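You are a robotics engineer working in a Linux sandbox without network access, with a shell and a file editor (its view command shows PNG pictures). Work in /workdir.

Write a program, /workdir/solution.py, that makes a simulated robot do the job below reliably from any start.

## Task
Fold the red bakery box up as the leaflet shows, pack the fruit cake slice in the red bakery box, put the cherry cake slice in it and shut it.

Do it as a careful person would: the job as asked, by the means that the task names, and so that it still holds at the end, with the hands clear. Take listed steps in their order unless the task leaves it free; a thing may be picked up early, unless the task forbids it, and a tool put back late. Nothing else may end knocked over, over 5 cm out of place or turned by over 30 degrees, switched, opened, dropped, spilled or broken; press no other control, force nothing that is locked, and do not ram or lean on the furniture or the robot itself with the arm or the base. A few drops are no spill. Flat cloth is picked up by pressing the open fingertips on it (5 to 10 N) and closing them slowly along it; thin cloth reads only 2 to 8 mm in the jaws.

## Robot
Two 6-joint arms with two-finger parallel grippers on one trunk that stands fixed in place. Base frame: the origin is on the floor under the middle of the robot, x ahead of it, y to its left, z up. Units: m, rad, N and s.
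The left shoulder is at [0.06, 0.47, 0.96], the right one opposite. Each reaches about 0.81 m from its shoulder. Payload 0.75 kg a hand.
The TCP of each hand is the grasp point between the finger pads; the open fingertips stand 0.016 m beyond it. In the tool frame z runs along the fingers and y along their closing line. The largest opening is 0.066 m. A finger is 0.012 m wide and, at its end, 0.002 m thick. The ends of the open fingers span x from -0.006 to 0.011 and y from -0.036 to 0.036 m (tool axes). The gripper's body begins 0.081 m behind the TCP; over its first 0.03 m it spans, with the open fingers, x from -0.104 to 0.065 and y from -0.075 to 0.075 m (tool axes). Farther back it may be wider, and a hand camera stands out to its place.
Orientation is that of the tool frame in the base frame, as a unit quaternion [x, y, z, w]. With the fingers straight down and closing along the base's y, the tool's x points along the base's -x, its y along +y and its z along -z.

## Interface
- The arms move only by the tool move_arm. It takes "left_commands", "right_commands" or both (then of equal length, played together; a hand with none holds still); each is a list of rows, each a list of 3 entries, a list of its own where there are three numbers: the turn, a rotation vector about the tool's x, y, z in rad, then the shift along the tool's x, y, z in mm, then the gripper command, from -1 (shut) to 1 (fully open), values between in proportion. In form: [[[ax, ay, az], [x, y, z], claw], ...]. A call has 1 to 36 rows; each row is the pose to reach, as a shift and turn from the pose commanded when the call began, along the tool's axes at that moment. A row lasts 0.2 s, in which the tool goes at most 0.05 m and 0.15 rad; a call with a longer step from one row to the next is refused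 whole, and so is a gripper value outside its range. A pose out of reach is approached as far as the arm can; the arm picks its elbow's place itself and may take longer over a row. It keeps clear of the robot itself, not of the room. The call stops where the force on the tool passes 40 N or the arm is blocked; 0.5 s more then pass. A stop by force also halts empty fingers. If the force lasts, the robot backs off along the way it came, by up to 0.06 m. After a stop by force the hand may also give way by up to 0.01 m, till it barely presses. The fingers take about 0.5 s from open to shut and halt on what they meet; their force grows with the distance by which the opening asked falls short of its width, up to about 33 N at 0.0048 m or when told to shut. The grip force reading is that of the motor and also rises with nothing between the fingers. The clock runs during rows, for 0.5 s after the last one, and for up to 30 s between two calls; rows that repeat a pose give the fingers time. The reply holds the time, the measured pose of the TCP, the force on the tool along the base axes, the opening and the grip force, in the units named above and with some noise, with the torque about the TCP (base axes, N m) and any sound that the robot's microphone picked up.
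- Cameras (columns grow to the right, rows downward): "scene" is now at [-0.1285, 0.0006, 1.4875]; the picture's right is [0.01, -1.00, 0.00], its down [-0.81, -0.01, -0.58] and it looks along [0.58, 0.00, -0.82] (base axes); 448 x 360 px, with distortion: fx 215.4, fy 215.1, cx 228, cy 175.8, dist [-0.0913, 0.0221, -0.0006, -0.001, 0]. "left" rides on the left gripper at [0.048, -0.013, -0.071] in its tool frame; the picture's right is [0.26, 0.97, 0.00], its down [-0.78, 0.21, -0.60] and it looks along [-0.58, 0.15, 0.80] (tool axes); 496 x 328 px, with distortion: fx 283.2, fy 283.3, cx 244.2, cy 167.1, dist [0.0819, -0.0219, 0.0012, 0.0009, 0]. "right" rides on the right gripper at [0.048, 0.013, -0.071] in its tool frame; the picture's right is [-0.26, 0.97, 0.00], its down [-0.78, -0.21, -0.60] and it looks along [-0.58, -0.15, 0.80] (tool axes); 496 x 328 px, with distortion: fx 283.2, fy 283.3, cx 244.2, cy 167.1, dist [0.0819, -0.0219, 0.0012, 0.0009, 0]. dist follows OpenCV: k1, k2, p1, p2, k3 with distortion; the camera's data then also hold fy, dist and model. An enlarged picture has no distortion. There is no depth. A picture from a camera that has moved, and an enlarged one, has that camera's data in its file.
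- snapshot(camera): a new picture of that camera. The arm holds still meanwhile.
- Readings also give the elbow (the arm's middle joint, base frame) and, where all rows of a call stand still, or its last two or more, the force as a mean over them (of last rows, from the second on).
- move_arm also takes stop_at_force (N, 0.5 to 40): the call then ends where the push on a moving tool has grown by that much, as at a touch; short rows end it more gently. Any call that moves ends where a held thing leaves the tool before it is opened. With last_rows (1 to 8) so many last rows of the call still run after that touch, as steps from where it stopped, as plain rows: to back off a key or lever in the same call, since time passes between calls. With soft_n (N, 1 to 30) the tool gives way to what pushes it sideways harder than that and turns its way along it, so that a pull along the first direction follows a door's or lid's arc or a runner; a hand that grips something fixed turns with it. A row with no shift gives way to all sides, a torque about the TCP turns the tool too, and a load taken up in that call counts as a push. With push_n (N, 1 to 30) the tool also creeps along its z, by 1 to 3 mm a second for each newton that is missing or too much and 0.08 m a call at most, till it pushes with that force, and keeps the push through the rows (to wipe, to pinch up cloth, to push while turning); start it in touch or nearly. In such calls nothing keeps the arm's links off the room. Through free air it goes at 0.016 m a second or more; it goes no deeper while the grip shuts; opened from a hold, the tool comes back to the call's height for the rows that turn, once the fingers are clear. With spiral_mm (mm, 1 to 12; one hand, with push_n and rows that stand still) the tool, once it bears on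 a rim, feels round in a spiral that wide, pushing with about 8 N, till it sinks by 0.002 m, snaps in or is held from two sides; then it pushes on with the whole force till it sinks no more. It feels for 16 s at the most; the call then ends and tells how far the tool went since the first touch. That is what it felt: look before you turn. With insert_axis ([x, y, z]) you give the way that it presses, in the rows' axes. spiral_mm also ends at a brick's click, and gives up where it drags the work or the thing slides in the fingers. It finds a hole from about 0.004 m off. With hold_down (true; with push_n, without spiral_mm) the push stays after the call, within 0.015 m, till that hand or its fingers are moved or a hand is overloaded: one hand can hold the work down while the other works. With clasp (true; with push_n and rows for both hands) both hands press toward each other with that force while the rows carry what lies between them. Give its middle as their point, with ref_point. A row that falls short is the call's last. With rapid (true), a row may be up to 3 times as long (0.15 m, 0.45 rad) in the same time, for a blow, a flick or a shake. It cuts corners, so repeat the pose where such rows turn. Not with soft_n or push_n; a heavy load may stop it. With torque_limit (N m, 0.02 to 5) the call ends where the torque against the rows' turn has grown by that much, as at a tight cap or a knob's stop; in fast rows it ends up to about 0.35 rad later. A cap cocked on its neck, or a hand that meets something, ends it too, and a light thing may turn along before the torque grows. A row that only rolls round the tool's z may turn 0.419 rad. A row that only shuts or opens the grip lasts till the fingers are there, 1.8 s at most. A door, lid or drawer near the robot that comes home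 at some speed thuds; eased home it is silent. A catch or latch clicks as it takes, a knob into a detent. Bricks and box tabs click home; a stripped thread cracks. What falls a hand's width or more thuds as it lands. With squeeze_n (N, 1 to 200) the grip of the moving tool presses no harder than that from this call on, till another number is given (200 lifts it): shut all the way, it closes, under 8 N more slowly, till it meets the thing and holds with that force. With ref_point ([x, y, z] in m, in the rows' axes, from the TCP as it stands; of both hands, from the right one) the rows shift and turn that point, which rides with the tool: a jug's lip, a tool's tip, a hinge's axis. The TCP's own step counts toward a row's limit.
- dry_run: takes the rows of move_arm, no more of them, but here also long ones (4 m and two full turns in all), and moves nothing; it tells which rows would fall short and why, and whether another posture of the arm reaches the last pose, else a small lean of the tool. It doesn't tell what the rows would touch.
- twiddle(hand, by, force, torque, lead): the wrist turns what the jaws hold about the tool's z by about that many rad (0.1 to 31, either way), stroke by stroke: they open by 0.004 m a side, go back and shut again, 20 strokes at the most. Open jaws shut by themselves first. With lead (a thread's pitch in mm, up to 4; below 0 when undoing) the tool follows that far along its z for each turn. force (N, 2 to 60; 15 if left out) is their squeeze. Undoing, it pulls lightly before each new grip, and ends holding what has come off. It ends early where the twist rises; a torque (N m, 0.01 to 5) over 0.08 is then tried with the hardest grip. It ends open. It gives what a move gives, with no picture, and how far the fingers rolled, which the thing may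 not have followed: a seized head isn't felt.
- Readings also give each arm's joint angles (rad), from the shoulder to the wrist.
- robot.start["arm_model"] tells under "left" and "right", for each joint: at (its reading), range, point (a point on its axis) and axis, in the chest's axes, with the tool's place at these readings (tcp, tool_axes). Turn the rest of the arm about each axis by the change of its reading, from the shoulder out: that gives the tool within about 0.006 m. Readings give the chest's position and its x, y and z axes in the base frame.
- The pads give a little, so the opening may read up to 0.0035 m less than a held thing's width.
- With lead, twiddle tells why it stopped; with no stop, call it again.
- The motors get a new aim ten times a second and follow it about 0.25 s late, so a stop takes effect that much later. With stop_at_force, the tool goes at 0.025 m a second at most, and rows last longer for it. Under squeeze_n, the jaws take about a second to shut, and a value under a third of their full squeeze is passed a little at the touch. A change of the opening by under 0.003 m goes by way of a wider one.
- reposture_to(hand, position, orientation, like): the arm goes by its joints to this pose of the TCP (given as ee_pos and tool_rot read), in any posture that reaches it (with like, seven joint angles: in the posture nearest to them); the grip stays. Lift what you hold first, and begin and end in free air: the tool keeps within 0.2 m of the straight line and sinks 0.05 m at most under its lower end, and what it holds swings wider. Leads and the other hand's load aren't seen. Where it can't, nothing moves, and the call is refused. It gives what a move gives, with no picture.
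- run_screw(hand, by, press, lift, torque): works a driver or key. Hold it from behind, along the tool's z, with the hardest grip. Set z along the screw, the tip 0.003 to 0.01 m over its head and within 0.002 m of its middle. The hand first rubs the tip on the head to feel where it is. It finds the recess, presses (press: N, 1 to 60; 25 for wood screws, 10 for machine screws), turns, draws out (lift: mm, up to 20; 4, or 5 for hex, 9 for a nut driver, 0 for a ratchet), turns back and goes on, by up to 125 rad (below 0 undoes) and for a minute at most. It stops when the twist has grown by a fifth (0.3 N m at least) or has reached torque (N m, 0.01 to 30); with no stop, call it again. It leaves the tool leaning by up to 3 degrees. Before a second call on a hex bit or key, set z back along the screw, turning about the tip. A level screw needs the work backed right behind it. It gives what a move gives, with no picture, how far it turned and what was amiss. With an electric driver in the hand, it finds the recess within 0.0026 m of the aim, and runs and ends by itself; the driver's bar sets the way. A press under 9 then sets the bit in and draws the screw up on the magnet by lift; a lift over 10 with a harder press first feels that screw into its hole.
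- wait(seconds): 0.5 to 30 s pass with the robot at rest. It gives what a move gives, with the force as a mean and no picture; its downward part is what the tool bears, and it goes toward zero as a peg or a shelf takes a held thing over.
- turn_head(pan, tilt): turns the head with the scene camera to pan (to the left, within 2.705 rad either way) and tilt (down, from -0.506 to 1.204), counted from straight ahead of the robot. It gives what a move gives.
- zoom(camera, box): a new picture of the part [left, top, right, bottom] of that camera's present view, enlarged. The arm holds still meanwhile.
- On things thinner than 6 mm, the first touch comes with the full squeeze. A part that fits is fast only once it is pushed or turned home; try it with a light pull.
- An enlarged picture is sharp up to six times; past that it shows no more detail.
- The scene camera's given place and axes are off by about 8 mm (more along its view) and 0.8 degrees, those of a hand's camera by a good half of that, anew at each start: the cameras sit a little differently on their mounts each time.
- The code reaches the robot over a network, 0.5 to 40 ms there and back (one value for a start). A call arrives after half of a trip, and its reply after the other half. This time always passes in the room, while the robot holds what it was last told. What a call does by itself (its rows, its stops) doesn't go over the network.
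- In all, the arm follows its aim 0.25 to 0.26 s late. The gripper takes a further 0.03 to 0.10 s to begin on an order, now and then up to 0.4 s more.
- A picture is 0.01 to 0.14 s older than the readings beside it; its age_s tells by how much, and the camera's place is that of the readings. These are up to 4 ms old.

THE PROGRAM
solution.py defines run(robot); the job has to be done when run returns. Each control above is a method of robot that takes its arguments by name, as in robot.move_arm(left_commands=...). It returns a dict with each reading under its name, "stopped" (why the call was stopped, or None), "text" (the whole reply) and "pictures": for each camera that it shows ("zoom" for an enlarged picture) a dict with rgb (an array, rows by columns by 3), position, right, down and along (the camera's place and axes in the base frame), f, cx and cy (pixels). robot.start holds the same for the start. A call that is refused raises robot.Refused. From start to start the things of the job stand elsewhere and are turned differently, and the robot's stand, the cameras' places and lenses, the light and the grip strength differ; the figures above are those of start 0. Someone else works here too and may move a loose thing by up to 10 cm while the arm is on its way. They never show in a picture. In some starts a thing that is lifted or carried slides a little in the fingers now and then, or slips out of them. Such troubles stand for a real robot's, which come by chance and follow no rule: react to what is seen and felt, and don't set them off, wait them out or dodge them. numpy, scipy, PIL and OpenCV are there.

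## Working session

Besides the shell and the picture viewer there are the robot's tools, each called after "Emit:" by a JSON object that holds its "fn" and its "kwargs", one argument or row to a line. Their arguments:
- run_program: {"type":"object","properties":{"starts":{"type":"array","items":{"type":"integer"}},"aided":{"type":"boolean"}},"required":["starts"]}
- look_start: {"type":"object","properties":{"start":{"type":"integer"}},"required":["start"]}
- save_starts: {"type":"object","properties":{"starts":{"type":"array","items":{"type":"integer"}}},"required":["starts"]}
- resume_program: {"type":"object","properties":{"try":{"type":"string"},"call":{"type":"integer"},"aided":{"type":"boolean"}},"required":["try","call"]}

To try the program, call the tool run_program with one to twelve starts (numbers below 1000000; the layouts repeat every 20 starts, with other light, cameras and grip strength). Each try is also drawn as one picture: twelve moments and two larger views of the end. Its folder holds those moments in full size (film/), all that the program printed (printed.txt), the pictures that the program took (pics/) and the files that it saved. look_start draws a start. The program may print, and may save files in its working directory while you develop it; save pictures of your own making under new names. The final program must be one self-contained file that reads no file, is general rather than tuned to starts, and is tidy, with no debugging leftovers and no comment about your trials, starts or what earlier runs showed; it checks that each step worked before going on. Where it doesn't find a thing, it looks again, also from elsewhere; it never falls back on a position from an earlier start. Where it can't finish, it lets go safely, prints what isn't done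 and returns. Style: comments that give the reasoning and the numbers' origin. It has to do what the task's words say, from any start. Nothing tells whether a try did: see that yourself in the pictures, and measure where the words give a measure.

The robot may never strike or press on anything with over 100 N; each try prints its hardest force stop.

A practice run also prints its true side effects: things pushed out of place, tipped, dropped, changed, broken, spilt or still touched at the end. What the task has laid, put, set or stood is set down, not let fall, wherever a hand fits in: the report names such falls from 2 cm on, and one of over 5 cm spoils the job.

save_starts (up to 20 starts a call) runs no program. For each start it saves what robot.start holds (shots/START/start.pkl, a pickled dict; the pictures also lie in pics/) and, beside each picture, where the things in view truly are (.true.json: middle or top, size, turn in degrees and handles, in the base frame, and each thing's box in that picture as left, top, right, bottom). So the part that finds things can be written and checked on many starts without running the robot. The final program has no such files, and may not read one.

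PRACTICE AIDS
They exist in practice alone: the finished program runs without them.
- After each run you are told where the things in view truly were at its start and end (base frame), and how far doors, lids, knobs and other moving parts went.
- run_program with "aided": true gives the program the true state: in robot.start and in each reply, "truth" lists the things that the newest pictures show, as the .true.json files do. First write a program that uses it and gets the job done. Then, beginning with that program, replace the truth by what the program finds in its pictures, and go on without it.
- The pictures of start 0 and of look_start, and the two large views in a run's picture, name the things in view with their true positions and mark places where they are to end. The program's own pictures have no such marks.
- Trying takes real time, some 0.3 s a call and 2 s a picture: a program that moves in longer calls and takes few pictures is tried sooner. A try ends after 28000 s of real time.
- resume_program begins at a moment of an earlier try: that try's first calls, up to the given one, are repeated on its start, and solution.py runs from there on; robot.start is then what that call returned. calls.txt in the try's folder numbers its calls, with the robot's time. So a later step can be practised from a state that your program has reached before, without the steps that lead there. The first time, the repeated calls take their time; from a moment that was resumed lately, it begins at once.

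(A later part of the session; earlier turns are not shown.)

```bash
cd /workdir; cat dev/plan.py dev/see.py
```

```text
from itertools import product, islice, repeat
from collections import namedtuple
from scipy.spatial.distance import cdist
Way=namedtuple('Way','p R claw F ang touch moved',defaults=(None,None,None,(),None))
UPV=np.array([0,0,1.])
def _halfplanes(poly):
    p=np.array(poly,float); e=np.roll(p,-1,0)-p; n=np.c_[e[:,1],-e[:,0]]/np.linalg.norm(e,axis=1)[:,None]
    n*=np.sign(((p-p.mean(0))*n).sum(1))[:,None]
    return n.T,(p*n).sum(1)
RIMS={n:_halfplanes(PANELS[n][3]) for n in NAMES}
_FR={}
def frames(ang):
    key=tuple(round(ang.get(n,0),1) for n in HINGES)
    if key not in _FR: _FR[key]=panel_frames(ang)
    return _FR[key]
def width(claw): return 33+33*claw
def claw_for(w): return w/33-1
_FS={}
def hand_spheres(claw):
    k=round(width(claw))
    if k not in _FS:
        S=np.vstack([finger_spheres(k),BODY]); S[:,:3]-=TIP; _FS[k]=S
    return _FS[k]
NF=len(finger_spheres(0))
def finger_points(w):
    u=np.arange(0,64,2.)
    return np.vstack([np.c_[x,s*(w/2+y),-u] for s in (1,-1) for x in (5+.2*u,-5-.35*u) for y in (.1*u,1.85+.42*u)])
SHUT=finger_points(0)
def on_panel(ang,name,x,y,z=0.):
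    R,t=frames(ang)[name]; return R@[x,y,z]+t
def touching(ang,name,x,y,R,pts=SHUT):
    """tip place at which the fingers just touch the outer face of a panel"""
    Q,t=frames(ang)[name]; q=pts@(Q.T@R).T+[x,y,0]; n,d=RIMS[name]; q=q[(q[:,:2]@n-d).max(1)<0]
    return Q@[x,y,-CARD/2-(q[:,2].max() if len(q) else 0)]+t
def orientations(tilts=(0,12,24,36,46),azs=range(0,360,30),rolls=range(0,360,30)):
    return [aim(a,t,r-a) for t in tilts for a in (azs if t else [0]) for r in rolls]
def tilt_of(R): return np.degrees(np.arccos(np.clip(-R[2,2],-1,1)))
HOME={'left':np.array([-.25,-.2,1.65,0,1.55,0]),'right':np.array([.25,-.2,1.65,0,1.55,0])}
KEY=np.array([(-2,54,-81,16),(-2,-54,-81,16),(0,0,-115,28),(-86,0,-108,20),(54,0,-78,19),(0,0,-175,28),(0,0,-40,12)],float)-[*TIP,0]
def outline(ang): return edge_points(ang,UPV*500)[0]
class Plans:
    def __init__(s,plans):
        groups={}
        for plan in plans: groups.setdefault(len(plan[1]),[]).append(plan)
        s.groups=[(g,np.array([[w.p for w in ways] for _,ways in g]),np.array([[w.R for w in ways] for _,ways in g])) for g in groups.values()]
class Option:
    def __init__(s,cost,h,ways,qs,keys): s.cost,s.h,s.ways,s.qs,s.keys,s.S,s.gap=cost,h,ways,qs,keys,None,99.
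def between(S,T): return (cdist(S[:,:3],T[:,:3])-S[:,3:]-T[:,3]).min()
class Planner:
    def __init__(s,world): s.w=world; s.blocks={}; s.table=None
    def spheres(s,h,q,claw,p=None,R=None):
        Rb,tb=s.w.box()
        if p is None:
            p,R=s.w.true(h,q); p=Rb.T@(p+R@TIP/1000-tb)*1000; R=Rb.T@R
        H=hand_spheres(claw); e=Rb.T@(SH[h]+Rz(q[0])@Ry(q[1])@[.06,0,.3]-tb)*1000; w=p-R[:,2]*216
        return np.vstack([np.c_[H[:,:3]@R.T+p,H[:,3]],np.c_[w+np.outer(np.linspace(.1,1,8),e-w),np.full(8,30.)]])
    def on_table(s,P): return -(P[:,:2]@s.table[0]-s.table[1]).max()
    def distance(s,name,P):
        (N,d),top,lean=s.blocks[name]; out=(P[:,:2]@N-d).max(1)+lean*P[:,2]; over=P[:,2]-top
        return np.hypot(np.maximum(out,0),np.maximum(over,0))+np.minimum(np.maximum(out,over),0)
    def room(s,pose,rim):
        """clearance of the card's outline with the box at that place"""
        P=rim@Rz(pose[2]).T+[*pose[:2],0]; high=P[P[:,2]>60]
        return min([s.distance(n,P).min() for n in s.blocks]+[high[:,0].min(initial=999)-195,s.on_table(pose[None])-70])
    def gap(s,S,ang,touch=(),moved=None,why=False):
        """least clearance (mm); fingers may touch what is named in touch"""
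        Rb,tb=s.w.box(); B=S[:,:3]@Rb.T+tb*1000; r=S[:,3]; G={}
        G['trunk']=(np.hypot(np.maximum(B[:,0]-180,0),np.maximum(B[:,2]-833,0))-r).min()-12
        G['table']=(S[NF:,2]-r[NF:]).min()
        if 'table' not in touch: G['table']=min(G['table'],(S[:NF,2]-r[:NF]).min()+6)
        elif s.table is not None and S[:NF,2].min()<10: G['edge']=s.on_table(B[:NF][S[:NF,2]<10])-5
        for name in s.blocks:
            k=NF if name in touch else 0; G[name]=(s.distance(name,B[k:]-UPV*TABLE*1000)-r[k:]).min()
        C=S[:,:3] if moved is None else (S[:,:3]-[*moved[:2],0])@Rz(moved[2])
        for n,(R,t) in frames(ang).items():
            if R[2,2]>.9999 and t[2]<2: continue
            q=(C-t)@R; N,d=RIMS[n]; g=np.hypot(np.maximum((q[:,:2]@N-d).max(1),0),q[:,2])-CARD/2-r
            G[n]=g[NF:].min() if n in touch else min(g[NF:].min(),g[:NF].min()+3)
        return min((v,k) for k,v in G.items()) if why else min(G.values())
    def options(s,hands,plans,eyes=1.):
        """plans: (cost, ways); returns those within an arm's reach, the best first"""
        out=[]; Rb,tb=s.w.box(); rim=outline(s.w.ang())[::4]
        for (group,P,R),h in product((plans if isinstance(plans,Plans) else Plans(plans)).groups,hands):
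            Q=s.w.roughly(h,tb+(P-R@TIP)@Rb.T/1000,Rb@R)
            ok=((Q>np.maximum(QLO+.12,[-9,-9,.5,-2.3,.25,-9]))&(Q<np.minimum(QHI-.12,[9,9,9,2.3,9,9]))).all((1,2))&(np.abs(np.diff(Q,axis=1)).max((1,2))<2.2)
            cost=np.array([c for c,_ in group])+4*np.maximum(0,.85-Q[...,2].min(1))+3*np.maximum(0,.6-Q[...,4].min(1))+.3*np.abs(Q[...,3]).max(1)+.12*np.abs(Q[...,5]).max(1)
            for i in np.flatnonzero(ok):
                if eyes and h in s.w.mount:
                    m=s.w.mount[h]; V=(rim-P[i,1])@R[i,1]+TIP-m['position']; z=V@m['along']; x,y=V@m['right']/z,V@m['down']/z
                    cost[i]+=eyes*2*np.exp(-(np.minimum(1,150/np.abs(z))*((z>30)&(np.abs(x)<.8)&(y>-.55)&(y<.25))).sum()/10)
                out.append(Option(cost[i],h,group[i][1],Q[i],KEY[:,:3]@R[i].transpose(0,2,1)+P[i][:,None]))
        return sorted(out,key=lambda o:o.cost)
    def clear(s,o):
        """whether an option keeps clear of the room and the box; a narrow passage adds to its cost"""
        if o.S is None:
            o.S=[]
            for w,q in zip(o.ways[::-1],o.qs[::-1]):
                o.S.insert(0,s.spheres(o.h,q,w.claw,w.p,w.R)); o.gap=min(o.gap,s.gap(o.S[0],w.ang,w.touch,w.moved))
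                if o.gap<3: break
            o.cost+=.25*max(0,14-o.gap)
        return o.gap>=3
    def best(s,A,keep=12):
        return sorted(islice(filter(s.clear,A),keep),key=lambda o:o.cost)
    def pair(s,A,B,together=False,least=8.,limit=7.,upto=None):
        """the best two options of different hands that keep clear of each other; the second one stands still unless they move together"""
        best=None; crowd=lambda gap:.12*np.maximum(0,25-gap)
        for h in HANDS:
            others=[b for b in B if b.h!=h]
            if not others: continue
            keys=np.array([b.keys if together else b.keys[-1:] for b in others]); costs=np.array([b.cost for b in others])
            for a in A:
                if a.h!=h or a.cost+costs.min()>limit or not s.clear(a): continue
                J=np.flatnonzero(a.cost+costs<limit)
                if not len(J): continue
                rough=np.min([cdist(keys[J,k*together].reshape(-1,3),at).reshape(len(J),len(KEY),-1)-KEY[:,3:]-KEY[:,3] for k,at in enumerate(a.keys[:upto])],axis=(0,2,3))
                bound=np.where(rough>least+6,a.cost+costs[J]+crowd(rough-8),np.inf); tries=0
                for j in np.argsort(bound):
                    b=others[J[j]]
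                    if bound[j]>=limit or tries>12: break
                    if not s.clear(b): costs[J[j]]=np.inf; continue
                    tries+=1; gap=min(between(S,T) for S,T in zip(a.S[:upto],b.S if together else repeat(b.S[-1]))); cost=a.cost+b.cost+crowd(gap)
                    if gap>=least and cost<limit: best,limit,s.apart=(a,b),cost-.1,gap
        if not best: raise Stuck(f'no room for both hands ({len(A)}, {len(B)} options)')
        s.cost=limit; log2('pair cost %.1f gap %.0f'%(limit,s.apart),[(o.h,float(round(o.cost,1)),round(o.gap),describe(o.ways[1].R),o.ways[2].p.round().tolist()) for o in best],len(A),len(B))
        return best
    def line(s,h,qs):
        out=[qs[0]]
        for a,b in zip(qs,qs[1:]):
            (p,R),(p1,R1)=fk(h,a),fk(h,b); k=int(max(np.linalg.norm(p1-p)/.04,np.linalg.norm(rv(R1@R.T))/.135,np.abs(b-a).max()/.15))+1
            out+=[a+(b-a)*(i+1)/k for i in range(k)]
        return out
    def route(s,h,a,b,claws,other):
        ang=s.w.ang()
        def up(q,d):
            p,R=fk(h,q); r=ik(h,p+UPV*d,R)
            return r if np.abs(r-q).max()<.9 and r[2]>.45 and r[4]>.2 and (np.abs(r)<QHI-.05)[3:].all() else q-[0,d/.45,0,0,0,0]
        def out(q):
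            p,R=fk(h,q); r=ik(h,p-R[:,2]*.04,R)
            return r if np.abs(r-q).max()<.6 else q
        def gap(q,claw):
            S=s.spheres(h,q,claw); return min(s.gap(S,ang),between(S,other)-5)
        ends=gap(a,claws[0]),gap(b,claws[1])
        if between(s.spheres(h,b,claws[1]),other)<6: return None
        vias=[[],[up(b,.06)]]+[[up(a,d),up(b,d)] for d in (.06,.12,.2)]+[[up(a,d),HOME[h]-[0,e,0,0,0,0],up(b,d)] for e in (0,.3) for d in (.08,.2)]+[[out(a),up(out(a),d),up(out(b),d),out(b)] for d in (.06,.15)]
        for margin,via in product((20,8,0),vias):
            qs=s.line(h,[a]+via+[b]); n=len(qs)
            if all(min(gap(q,c) for c in set(claws[i>4:]))>min(margin,ends[0]-2+4*i,ends[1]-2+4*(n-1-i)) for i,q in list(enumerate(qs))[1:-1]): return qs
def describe(R):
    az=np.degrees(np.arctan2(R[1,2],R[0,2])); t=tilt_of(R); M=aim(az,t).T@R
    return int(round(az)),int(round(t)),int(round(np.degrees(np.arctan2(M[1,0],M[0,0]))))
class Plan:
    """a picture redrawn as seen from above, true to scale at one height; columns run along the base's x, rows along its y (mm)"""
    def __init__(s,c,low,high,res,z=0.):
        s.c,s.low,s.res,s.z=c,np.array(low,float),res,z; s.eye=np.asarray(c['position'])*1000-[0,0,TABLE*1000]
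        s.xy=np.stack(np.meshgrid(*[np.arange(a,b,res) for a,b in zip(low,high)]),-1); P=np.dstack([s.xy/1000,np.full(s.xy.shape[:2],TABLE+z/1000)])
        g=project(c,P).astype(np.float32); g[(P-c['position'])@np.asarray(c['along'])<.02]=-9
        rgb=cv2.remap(cv2.GaussianBlur(c['rgb'].astype(np.float32),(0,0),.6),g[...,0],g[...,1],cv2.INTER_LINEAR)+1
        k=(s.eye[2]-93)/(s.eye[2]-z); rgb[s.eye[0]+(s.xy[...,0]-s.eye[0])*k<186]=1
        top=rgb.max(2); plain=(top<1.35*rgb.min(2))&(top>15); plain&=top>.7*np.percentile(top[plain],75) if plain.any() else False
        s.rgb=rgb/(np.median(rgb[plain],0) if plain.any() else np.percentile(top,90))
        r,g,b=s.rgb.transpose(2,0,1); s.level=s.rgb.max(2); s.tint=1-s.rgb.min(2)/s.level; s.hue=(g-b)/np.maximum(r-b,.02)
        s.red=(s.tint>.33)&(s.hue<.24)&(r>g)&(s.level>.25); s.dark=(s.level<.62)&(s.tint<.25)
    def pixels(s,P):
        """where points (mm, base x and y, height over the table) show"""
        return (s.eye[:2]+(P[...,:2]-s.eye[:2])*(s.eye[2]-s.z)/(s.eye[2]-P[...,2:])-s.low)/s.res
    def fill(s,polygons):
        m=np.zeros(s.red.shape,np.uint8)
        for P in polygons: cv2.fillConvexPoly(m,cv2.convexHull(np.round(s.pixels(P)*16).astype(np.int32)),1,shift=4)
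        return m
    def disc(s,mm): k=2*int(round(mm/s.res))+1; return cv2.getStructuringElement(cv2.MORPH_ELLIPSE,(k,k))
    def grow(s,m,mm): return (cv2.dilate if mm>0 else cv2.erode)(m.astype(np.uint8),s.disc(abs(mm)))>0
    def match(s,evidence,polygons,near,turns,ring=12.):
        """the place (x, y, turn) where a shape covers most evidence and has least around it, and the share of the shape that is borne out"""
        best=(-np.inf,); E=evidence.astype(np.float32)
        for turn in turns:
            px=[s.pixels(P@Rz(turn).T+[*near[:2],0]) for P in polygons]; low=np.floor(np.vstack(px).min(0)-ring/s.res-2); w,h=(np.vstack(px).max(0)-low+ring/s.res+3).astype(int)
            T=np.zeros((h,w),np.uint8)
            for p in px: cv2.fillConvexPoly(T,cv2.convexHull(np.round((p-low)*16).astype(np.int32)),1,shift=4)
            rim=s.grow(T,ring)&(T==0); padded=cv2.copyMakeBorder(E,h//2,h//2,w//2,w//2,cv2.BORDER_CONSTANT,value=0)
            score=cv2.matchTemplate(padded,(T-rim*min(1.5,T.sum()/rim.sum())).astype(np.float32),cv2.TM_CCORR); _,v,_,(i,j)=cv2.minMaxLoc(score)
            if v>best[0]:
                under=padded[j:j+h,i:i+w][T>0]; lift=(s.eye[2]-np.vstack(polygons)[:,2].mean())/(s.eye[2]-s.z)
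                best=v,np.r_[near[:2]+([i-w//2,j-h//2]-low)*s.res*lift,turn],(under>0).mean(),(under<0).mean()
        return best[1:]
def card_polygons(ang):
    return [np.c_[PANELS[n][3],np.zeros(len(PANELS[n][3]))]@R.T+t for n,(R,t) in frames(ang).items()]
def cuboid(size,z): return [np.array(list(product((-.5,.5),(-.5,.5),(0,1))))*size+[0,0,z]]
BOARD=(130,190,10); SLICE=(100,48,20)
def placed(polygons,pose): return [P@Rz(pose[2]).T+[*pose[:2],0] for P in polygons]
def search(V,evidence,polygons,near,span,step):
    pose,*_=V.match(evidence,polygons,near,near[2]+np.radians(np.arange(-span,span+1,step)))
    return V.match(evidence,polygons,pose,pose[2]+np.radians(np.linspace(-.7,.7,7)*step))
def see_box(V,ang,near,span):
    return search(V,V.red*1.-(~V.red&~V.dark),card_polygons(ang),near,span,6)
def see_board(V):
    warm=(V.tint>.25)&(V.hue>.24); grey=(V.tint<.15)&~V.dark
    return search(V,warm*1.-grey,cuboid(BOARD,0),np.array([500,-150,0.]),90,10)
def hull(V,mask): return cv2.approxPolyDP(cv2.convexHull(V.xy[mask].astype(np.float32)),3,True)[:,0].astype(float)
def part_with(mask,seed):
    n,lab=cv2.connectedComponents(mask.astype(np.uint8))
    return lab==np.bincount(lab[seed&mask]).argmax()
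def see_table(V,known):
    return hull(V,part_with(V.grow(V.grow((V.tint<.15)&(V.level>.72)|V.grow(known,8)&~V.dark,-32),32),known))
def see_leaflet(V,known):
    printed=V.grow(V.grow(V.red&~V.grow(known,14),-4),4)
    if printed.sum()*V.res**2<800: return None
    paper=V.grow(V.grow((V.level>1.22)&(V.tint<.3)|(V.rgb[...,2]>1.08*V.rgb[...,0])&(V.level>1),-4),4)&V.grow(printed,70)&~V.grow(known,8)
    return hull(V,part_with(V.grow(printed,70),printed)&(paper|V.grow(printed,25)))
```

```bash
cd /workdir; cat dev/steps.py
```

```text
SPRING=28.
def family(name): return (name,)+tuple(m for n in HINGES if PANELS[n][0]==name for m in family(n))
def bent(ang,name,a): return {**ang,'top':a/2,'inner':a/2} if name=='inner' else {**ang,name:a}
def push_plans(name,xy,states,rest,touch=()):
    """the fingertip pushes on the outer face of an upright panel"""
    def W(R,a,back=0.,out=0.): return Way(touching(a,name,*xy,R)-frames(a)[name][0][:,2]*back-R[:,2]*out,R,-1,None,a,(name,)+touch)
    for R in orientations((0,12,22,30,37,44)):
        lean=[frames(a)[name][0][:,2]@R[:,2] for a in (states[0],states[-1])]
        if lean[0]>-.8 and lean[1]>-.45:
            yield 2*max(0,.2-lean[1])+tilt_of(R)/40,[W(R,states[0],14,60),W(R,states[0],12)]+[W(R,a) for a in states]+[W(R,rest,8),W(R,rest,12,55)]
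def pinch_plans(name,xy,inward,states,slants,open_mm=30.,touch=()):
    """the fingers pinch a panel at xy and turn with it through the given states"""
    g=claw_for(open_mm)
    for slant in slants:
        for flip in (1,-1):
            T=frame(Rz(np.radians(slant))@[*inward,0],[0,0,flip])
            def W(a,claw,out=0.): R=frames(a)[name][0]@T; return Way(on_panel(a,name,*xy)-R[:,2]*out,R,claw,None,a,(name,)+touch)
            yield abs(slant)/40,[W(states[0],g,65),W(states[0],g)]+[W(a,-1) for a in states]+[W(states[-1],g),W(states[-1],g,50)]
def hold_plans(spots,states,walls=()):
    """shut fingers press on the floor of the box, or the jaws take one of its walls"""
    for R in orientations():
        z=CARD-(SHUT@R.T)[:,2].min()
        for cost,(x,y) in spots:
            p=np.array([x,y,z]); yield cost+tilt_of(R)/40,[Way(p-R[:,2]*out,R,-1,None,states[0],('table',)) for out in (70,12)]+[Way(p,R,-1,None,a,('table',)) for a in states]
    for cost,ways in wall_grips(states[0],walls): yield cost,ways+[ways[2]._replace(ang=a) for a in states[1:]]
def wall_grips(ang,walls):
    for name,along,slant,flip in product(walls,(0,-12,12,-25,25,-50,50),range(-50,51,10),(1,-1)):
        p,n=(np.array([along,-70.6,29]),[0,flip,0]) if name=='front' else (np.array([76.5*(1 if name=='sideR' else -1),along,27]),[flip,0,0])
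        R=frame(-UPV,n)@Ry(np.radians(slant)); g=claw_for(36); touch=(name,'top','inner','fearL','fearR') if name=='front' else (name,)
        yield .1+abs(slant)/40+abs(along)/150,[Way(p+(UPV*55 if name=='front' else -R[:,2]*65),R,g,None,ang,touch),Way(p,R,g,None,ang,touch),Way(p,R,-1,None,ang,touch)]
def standing(ang): return tuple(n for n in SIDES if ang[n]>70)+('front',)*int(ang['inner']>80)
SIDES=('sideR','sideL')
def roll_plans(ang,xs=(0,)):
    """one finger rolls the inner wall over and down while the other backs the front wall from outside"""
    rel=ang['top']+ang['inner']; st=lambda f,r:{**bent(ang,'inner',r),'front':f}; touch=('table','front','top','inner','fearL','fearR')
    for x in xs:
        for slant in (-30,-20,-10,0,10,20,30):
            for flip in (1,-1):
                def W(a,lean,w=None,back=0.,up=0.,push=0.):
                    R=Rx(np.radians(lean))@Ry(-np.radians(slant))@frame([0,0,-1],[0,flip,0]); y=R[:,1]*flip; L=on_panel(a,'inner',x,-176,-CARD/2)+[0,-back,up]
                    w=(L[1]+75.5)/y[1] if w is None else w
                    return Way(L-y*w/2,R,claw_for(w),-UPV*push,a,touch)
                a0=st(ang['front'],rel); end=st(90,180)
                yield abs(slant)/30+abs(x)/30,[W(a0,20,54,22,50),W(a0,20,54,*((18,0) if ang['front']+rel<120 else (0,18))),W(st(80,rel+10),20,54,2),W(st(90,max(65,rel+18)),20,54,push=2),W(st(90,max(100,rel+24)),20,push=5),W(st(90,125),18,push=6),W(st(90,145),12,push=6),W(st(90,162),3,push=6),W(end,0,push=4),W(end,0,30,-10),W(end,0,30,-10,55)]
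def span(a,b,n): return [{k:a.get(k,0)+(b.get(k,0)-a.get(k,0))*t for k in {*a,*b}} for t in np.linspace(0,1,n)]
BASE_SPOTS=[(0,(0,0)),(.2,(35,0)),(.2,(-35,0)),(.2,(0,35)),(.2,(0,-35))]+[(.4,(x,y)) for x in (-38,38) for y in (-38,38)]
def bear(s,opts,press):
    F={o.h:press for o in opts}; s.press=press
    for k in range(3):
        s.follow({o.h:[o.ways[2]._replace(F=-UPV*F[o.h])] for o in opts})
        for o in opts: tr(s,f'held {F[o.h]:.0f}',o.h)
        short={h:press-s.r[h+'_ft_force'][2] for h in F}
        if max(short.values())<3: break
        F={h:F[h]+np.clip(short[h]*1.2,-5,10) for h in F}
    for o in opts: s.touched(o.h,CARD)
    return F
def move_plans(ang,goal):
    """the box is led by a standing wall; while it is flat, a fingertip slides it"""
    def along(w,t,turn): return w._replace(p=Rz(goal[2]*t)@w.p+[*goal[:2]*t,0],R=Rz(turn*t)@w.R,moved=goal*t)
    for cost,ways in wall_grips(ang,standing(ang)):
        yield cost,ways+[along(ways[2],t,goal[2]) for t in (.33,.67,1)]+[along(w,1,goal[2]) for w in ways[1::-1]]
    if not standing(ang):
        for cost,ways in hold_plans([(0,(0,30)),(.2,(0,0))],[ang]):
            yield cost,ways+[along(ways[2],t,0) for t in (.33,.67,1)]+[along(w,1,0) for w in ways[1::-1]]
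def relative(pose,to): return np.r_[Rz(-pose[2])[:2,:2]@(to[:2]-pose[:2]),to[2]-pose[2]]
def move_box(s,a):
    let_go(s); h=a.h; W=a.ways; s.travel({h:(s.solve(h,W[0].p,W[0].R,a.qs[0]),W[0].claw),OTHER[h]:(HOME[OTHER[h]],1)}); s.look(h); s.follow({h:W[1:2]})
    if W[2].touch[0]=='table': F=-UPV*bear(s,[a],15)[h]+unit(W[5].p-W[2].p)*5
    else: s.grip(h,-1); F=UPV*0
    p0,R0_=s.pose(h); s.follow({h:[w._replace(F=F) for w in W[3:6]]},step=12,turn=.08); tr(s,f'led {W[5].p}',h); p1,R1=s.pose(h); s.follow({h:W[6:]})
    turn=rv(R1@R0_.T)[2]*(W[2].touch[0]!='table'); x=s.w.x
    x[:2]+=(Rz(x[2])@(p1-Rz(turn)@p0))[:2]; x[2]+=turn; s.w.shake(6,.05); s.goal.clear(); find_box(s); s.look(h); tr(s,f'moved {x[:2]} {np.degrees(x[2]):.0f}')
def scene_plan(s,half=85):
    c=s.zoom_scene([0,50,20],half)
    return c,Plan(s.w.scene(c),s.w.x[:2]-360,s.w.x[:2]+420,2.5)
def find_box(s,span=24):
    c,V=scene_plan(s); pose,seen,missing=see_box(V,s.w.ang(),s.w.x[:3],span); d=relative(s.w.x[:3],pose); log('box off',d*[1,1,57.3],round(seen,2),round(missing,2))
    if np.linalg.norm(d*[1,1,150])>8: s.w.x[:3]=pose; s.w.shake(6,.03); s.goal.clear()
    s.fit('scene',c,reaches=(8,5,3,3))
def let_go(s):
    if s.holder:
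        o=s.holder; s.holder=None; s.follow({o.h:[o.ways[2],o.ways[1],o.ways[0]]})
def places(s,ideal,rims):
    """places for the box with a free way to them, the nearest to the ideal one first"""
    P=s.plan; here=s.w.x[:3].copy(); now=outline(s.w.ang())[::2]; least=min(5,P.room(here,now)-3); tried=[]
    grid=np.array(list(product(range(310,480,10),range(0,240,10),np.radians(np.arange(-20,61,6)) if standing(s.w.ang()) else [here[2]])))
    for pose in grid[np.argsort(np.linalg.norm((grid-[*ideal[:2],np.radians(ideal[2])])*[1,1,150],axis=1))]:
        if all(np.linalg.norm((pose-p)*[1,1,150])>24 for p in tried) and P.room(pose,rims)>10 and all(P.room(here+(pose-here)*t,now)>least for t in (.2,.4,.6,.8)):
            tried.append(pose); yield pose
def arrange(s,choose,states,ideal,good=3.):
    """choose() gives the hands' parts and their cost; the box is moved first where that is clearly better"""
    P=s.plan; rims=np.vstack([outline(a)[::2] for a in states])
    def rate(pose):
        here=s.w.x[:3].copy(); s.w.x[:3]=pose
        try: return choose()
        except Stuck: return np.inf,None
        finally: s.w.x[:3]=here
    for attempt in range(4):
        here=s.w.x[:3].copy(); cost,parts=rate(here) if P.room(here,rims)>3 or len(states)<2 else (np.inf,None); best=cost-.7,None
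        if cost<good+attempt: return parts
        for pose in islice(places(s,ideal,rims),12):
            c=rate(pose)[0]
            if c<best[0]:
                lead=P.best(P.options(HANDS,move_plans(s.w.ang(),relative(here,pose)),.5))
                if lead: best=c,lead[0],pose
            if best[0]<good-.3 and best[1]: break
        if not best[1]: break
        log('arrange %.1f -> %.1f'%(cost,best[0]),best[2]*[1,1,57.3],best[1].h,round(best[1].cost,1)); move_box(s,best[1]); parts=None
    parts=parts or rate(s.w.x[:3].copy())[1]
    if not parts: raise Stuck('no place for the box at which both hands reach it')
    return parts
def prepare(s,plans,ideal,press=15.,spots=BASE_SPOTS,hands=HANDS,walls=None,good=3.,held=None):
    """chooses the working hand and the holding one, holds the box down and brings the worker to its first waypoint"""
    P=s.plan; plans=list(plans); st=[x.ang for x in plans[0][1]]; st=st[:held and held+1]; st=[st[0],st[len(st)//2],st[-3],st[-1]]; walls=standing(st[0]) if walls is None else walls
    plans=Plans(plans); holds=Plans(hold_plans(spots,st,walls)); here=s.w.x[:3].copy()
    def choose():
        A=P.options(hands,plans); B=P.options({OTHER[a.h] for a in A},holds,0); o=s.holder
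        if o and np.array_equal(s.w.x[:3],here) and (o.ways[2].touch[0] in walls or any(np.abs(o.ways[2].p[:2]-x).max()<1 for _,x in spots)):
            B=P.options([o.h],[(-1.,o.ways[:2]+[o.ways[2]._replace(ang=x) for x in st])],0)+B
        pair=P.pair(A,B,upto=held and held+1); return P.cost,pair
    a,b=arrange(s,choose,st,ideal,good); o=s.holder; log('do',[(o.h,float(round(o.cost,1)),round(o.gap),describe(o.ways[1].R),o.ways[2].p.round().tolist()) for o in (a,b)],round(P.cost,1))
    if o and b.ways[1] is o.ways[1]: s.ready(a)
    else: let_go(s); s.ready(a,b); s.look(a.h); s.look(b.h)
    if s.holder is None or s.press==0:
        if b.ways[2].touch[0]=='table': s.follow({b.h:[b.ways[1]]}); bear(s,[b],press)
        else: s.follow({b.h:[b.ways[1]]}); s.grip(b.h,-1); s.follow({b.h:[b.ways[2]._replace(F=-UPV*8)]}); s.press=8; tr(s,'pinched',b.h)
        s.holder=b; s.w.shake(3,.02)
    s.look(a.h)
    return a
def done(s,a):
    for n,v in a.ways[-1].ang.items():
        if v!=a.ways[0].ang[n]: s.w.expect(n,v,12.)
    s.w.shake(5,.03); sync(s); s.look(a.h,reaches=(25,15,8,5,3,3))
def do(s,a,i,j,**k):
    ok=s.follow({a.h:a.ways[i:j]},**k); tr(s,f'{i}:{j} aim {a.ways[i:j][-1].p}',a.h); return ok
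def shift_box(s,v): s.w.x[:2]+=(Rz(s.w.x[2])@v)[:2]
def land(s,h,way):
    free=s.r[h+'_ft_force'][2]
    for k in range(1,6):
        s.follow({h:[way._replace(p=way.p-UPV*1.8*k)]},step=5)
        if s.r[h+'_ft_force'][2]>max(free,3)+3: break
    s.touched(h,0,way.claw)
def simple(s,plans,**k):
    a=prepare(s,plans,**k); do(s,a,1,2); do(s,a,2,-2); do(s,a,-2,None); done(s,a)
def fold(s,name,top):
    a=s.w.ang(); return span(a,{**a,name:top},6),{**a,name:top-SPRING}
def survey(s):
    def views(h,spot):
        for R in orientations((0,15,30)):
            m=s.w.mount[h]; ray=R@unit(m['along']-.15*m['down'])
            if ray[2]<-.75: p=np.array([*spot,0])-ray*230-R@(m['position']-TIP); yield tilt_of(R)/30,[Way(p,R,1,None,s.w.ang())]*3
    for k,spots in enumerate((((20,90),(0,-70)),((60,-20),(-60,-30)))):
        A,B=s.plan.pair(*[s.plan.options([h],views(h,x),0) for h,x in zip(HANDS,spots)],True,40)
        s.ready(A,B)
        for h in HANDS: s.look(h,reaches=(35,25,15,8,5,3,3) if k==0 else (15,8,5,3,3),mount=k==0)
    s.look('scene',reaches=(20,12,8,5,3,3))
def see_room(s,c):
    V=Plan(s.w.scene(c),(200,-520),(860,640),4.); board=see_board(V)[0]; P=s.plan
    known=V.fill(placed(card_polygons(s.w.ang()),s.w.x[:3])+placed(cuboid((*BOARD[:2],30),0),board))>0
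    P.table=_halfplanes(see_table(V,known)); leaflet=see_leaflet(V,known); s.board=board
    flat=lambda size:_halfplanes(placed(cuboid(size,0),board)[0][[0,2,6,4],:2])
    P.blocks={'board':(flat(BOARD),10,0),'slices':(flat((108,146,0)),30,0)}
    if leaflet is not None: P.blocks['leaflet']=(_halfplanes(leaflet),300,.25)
```

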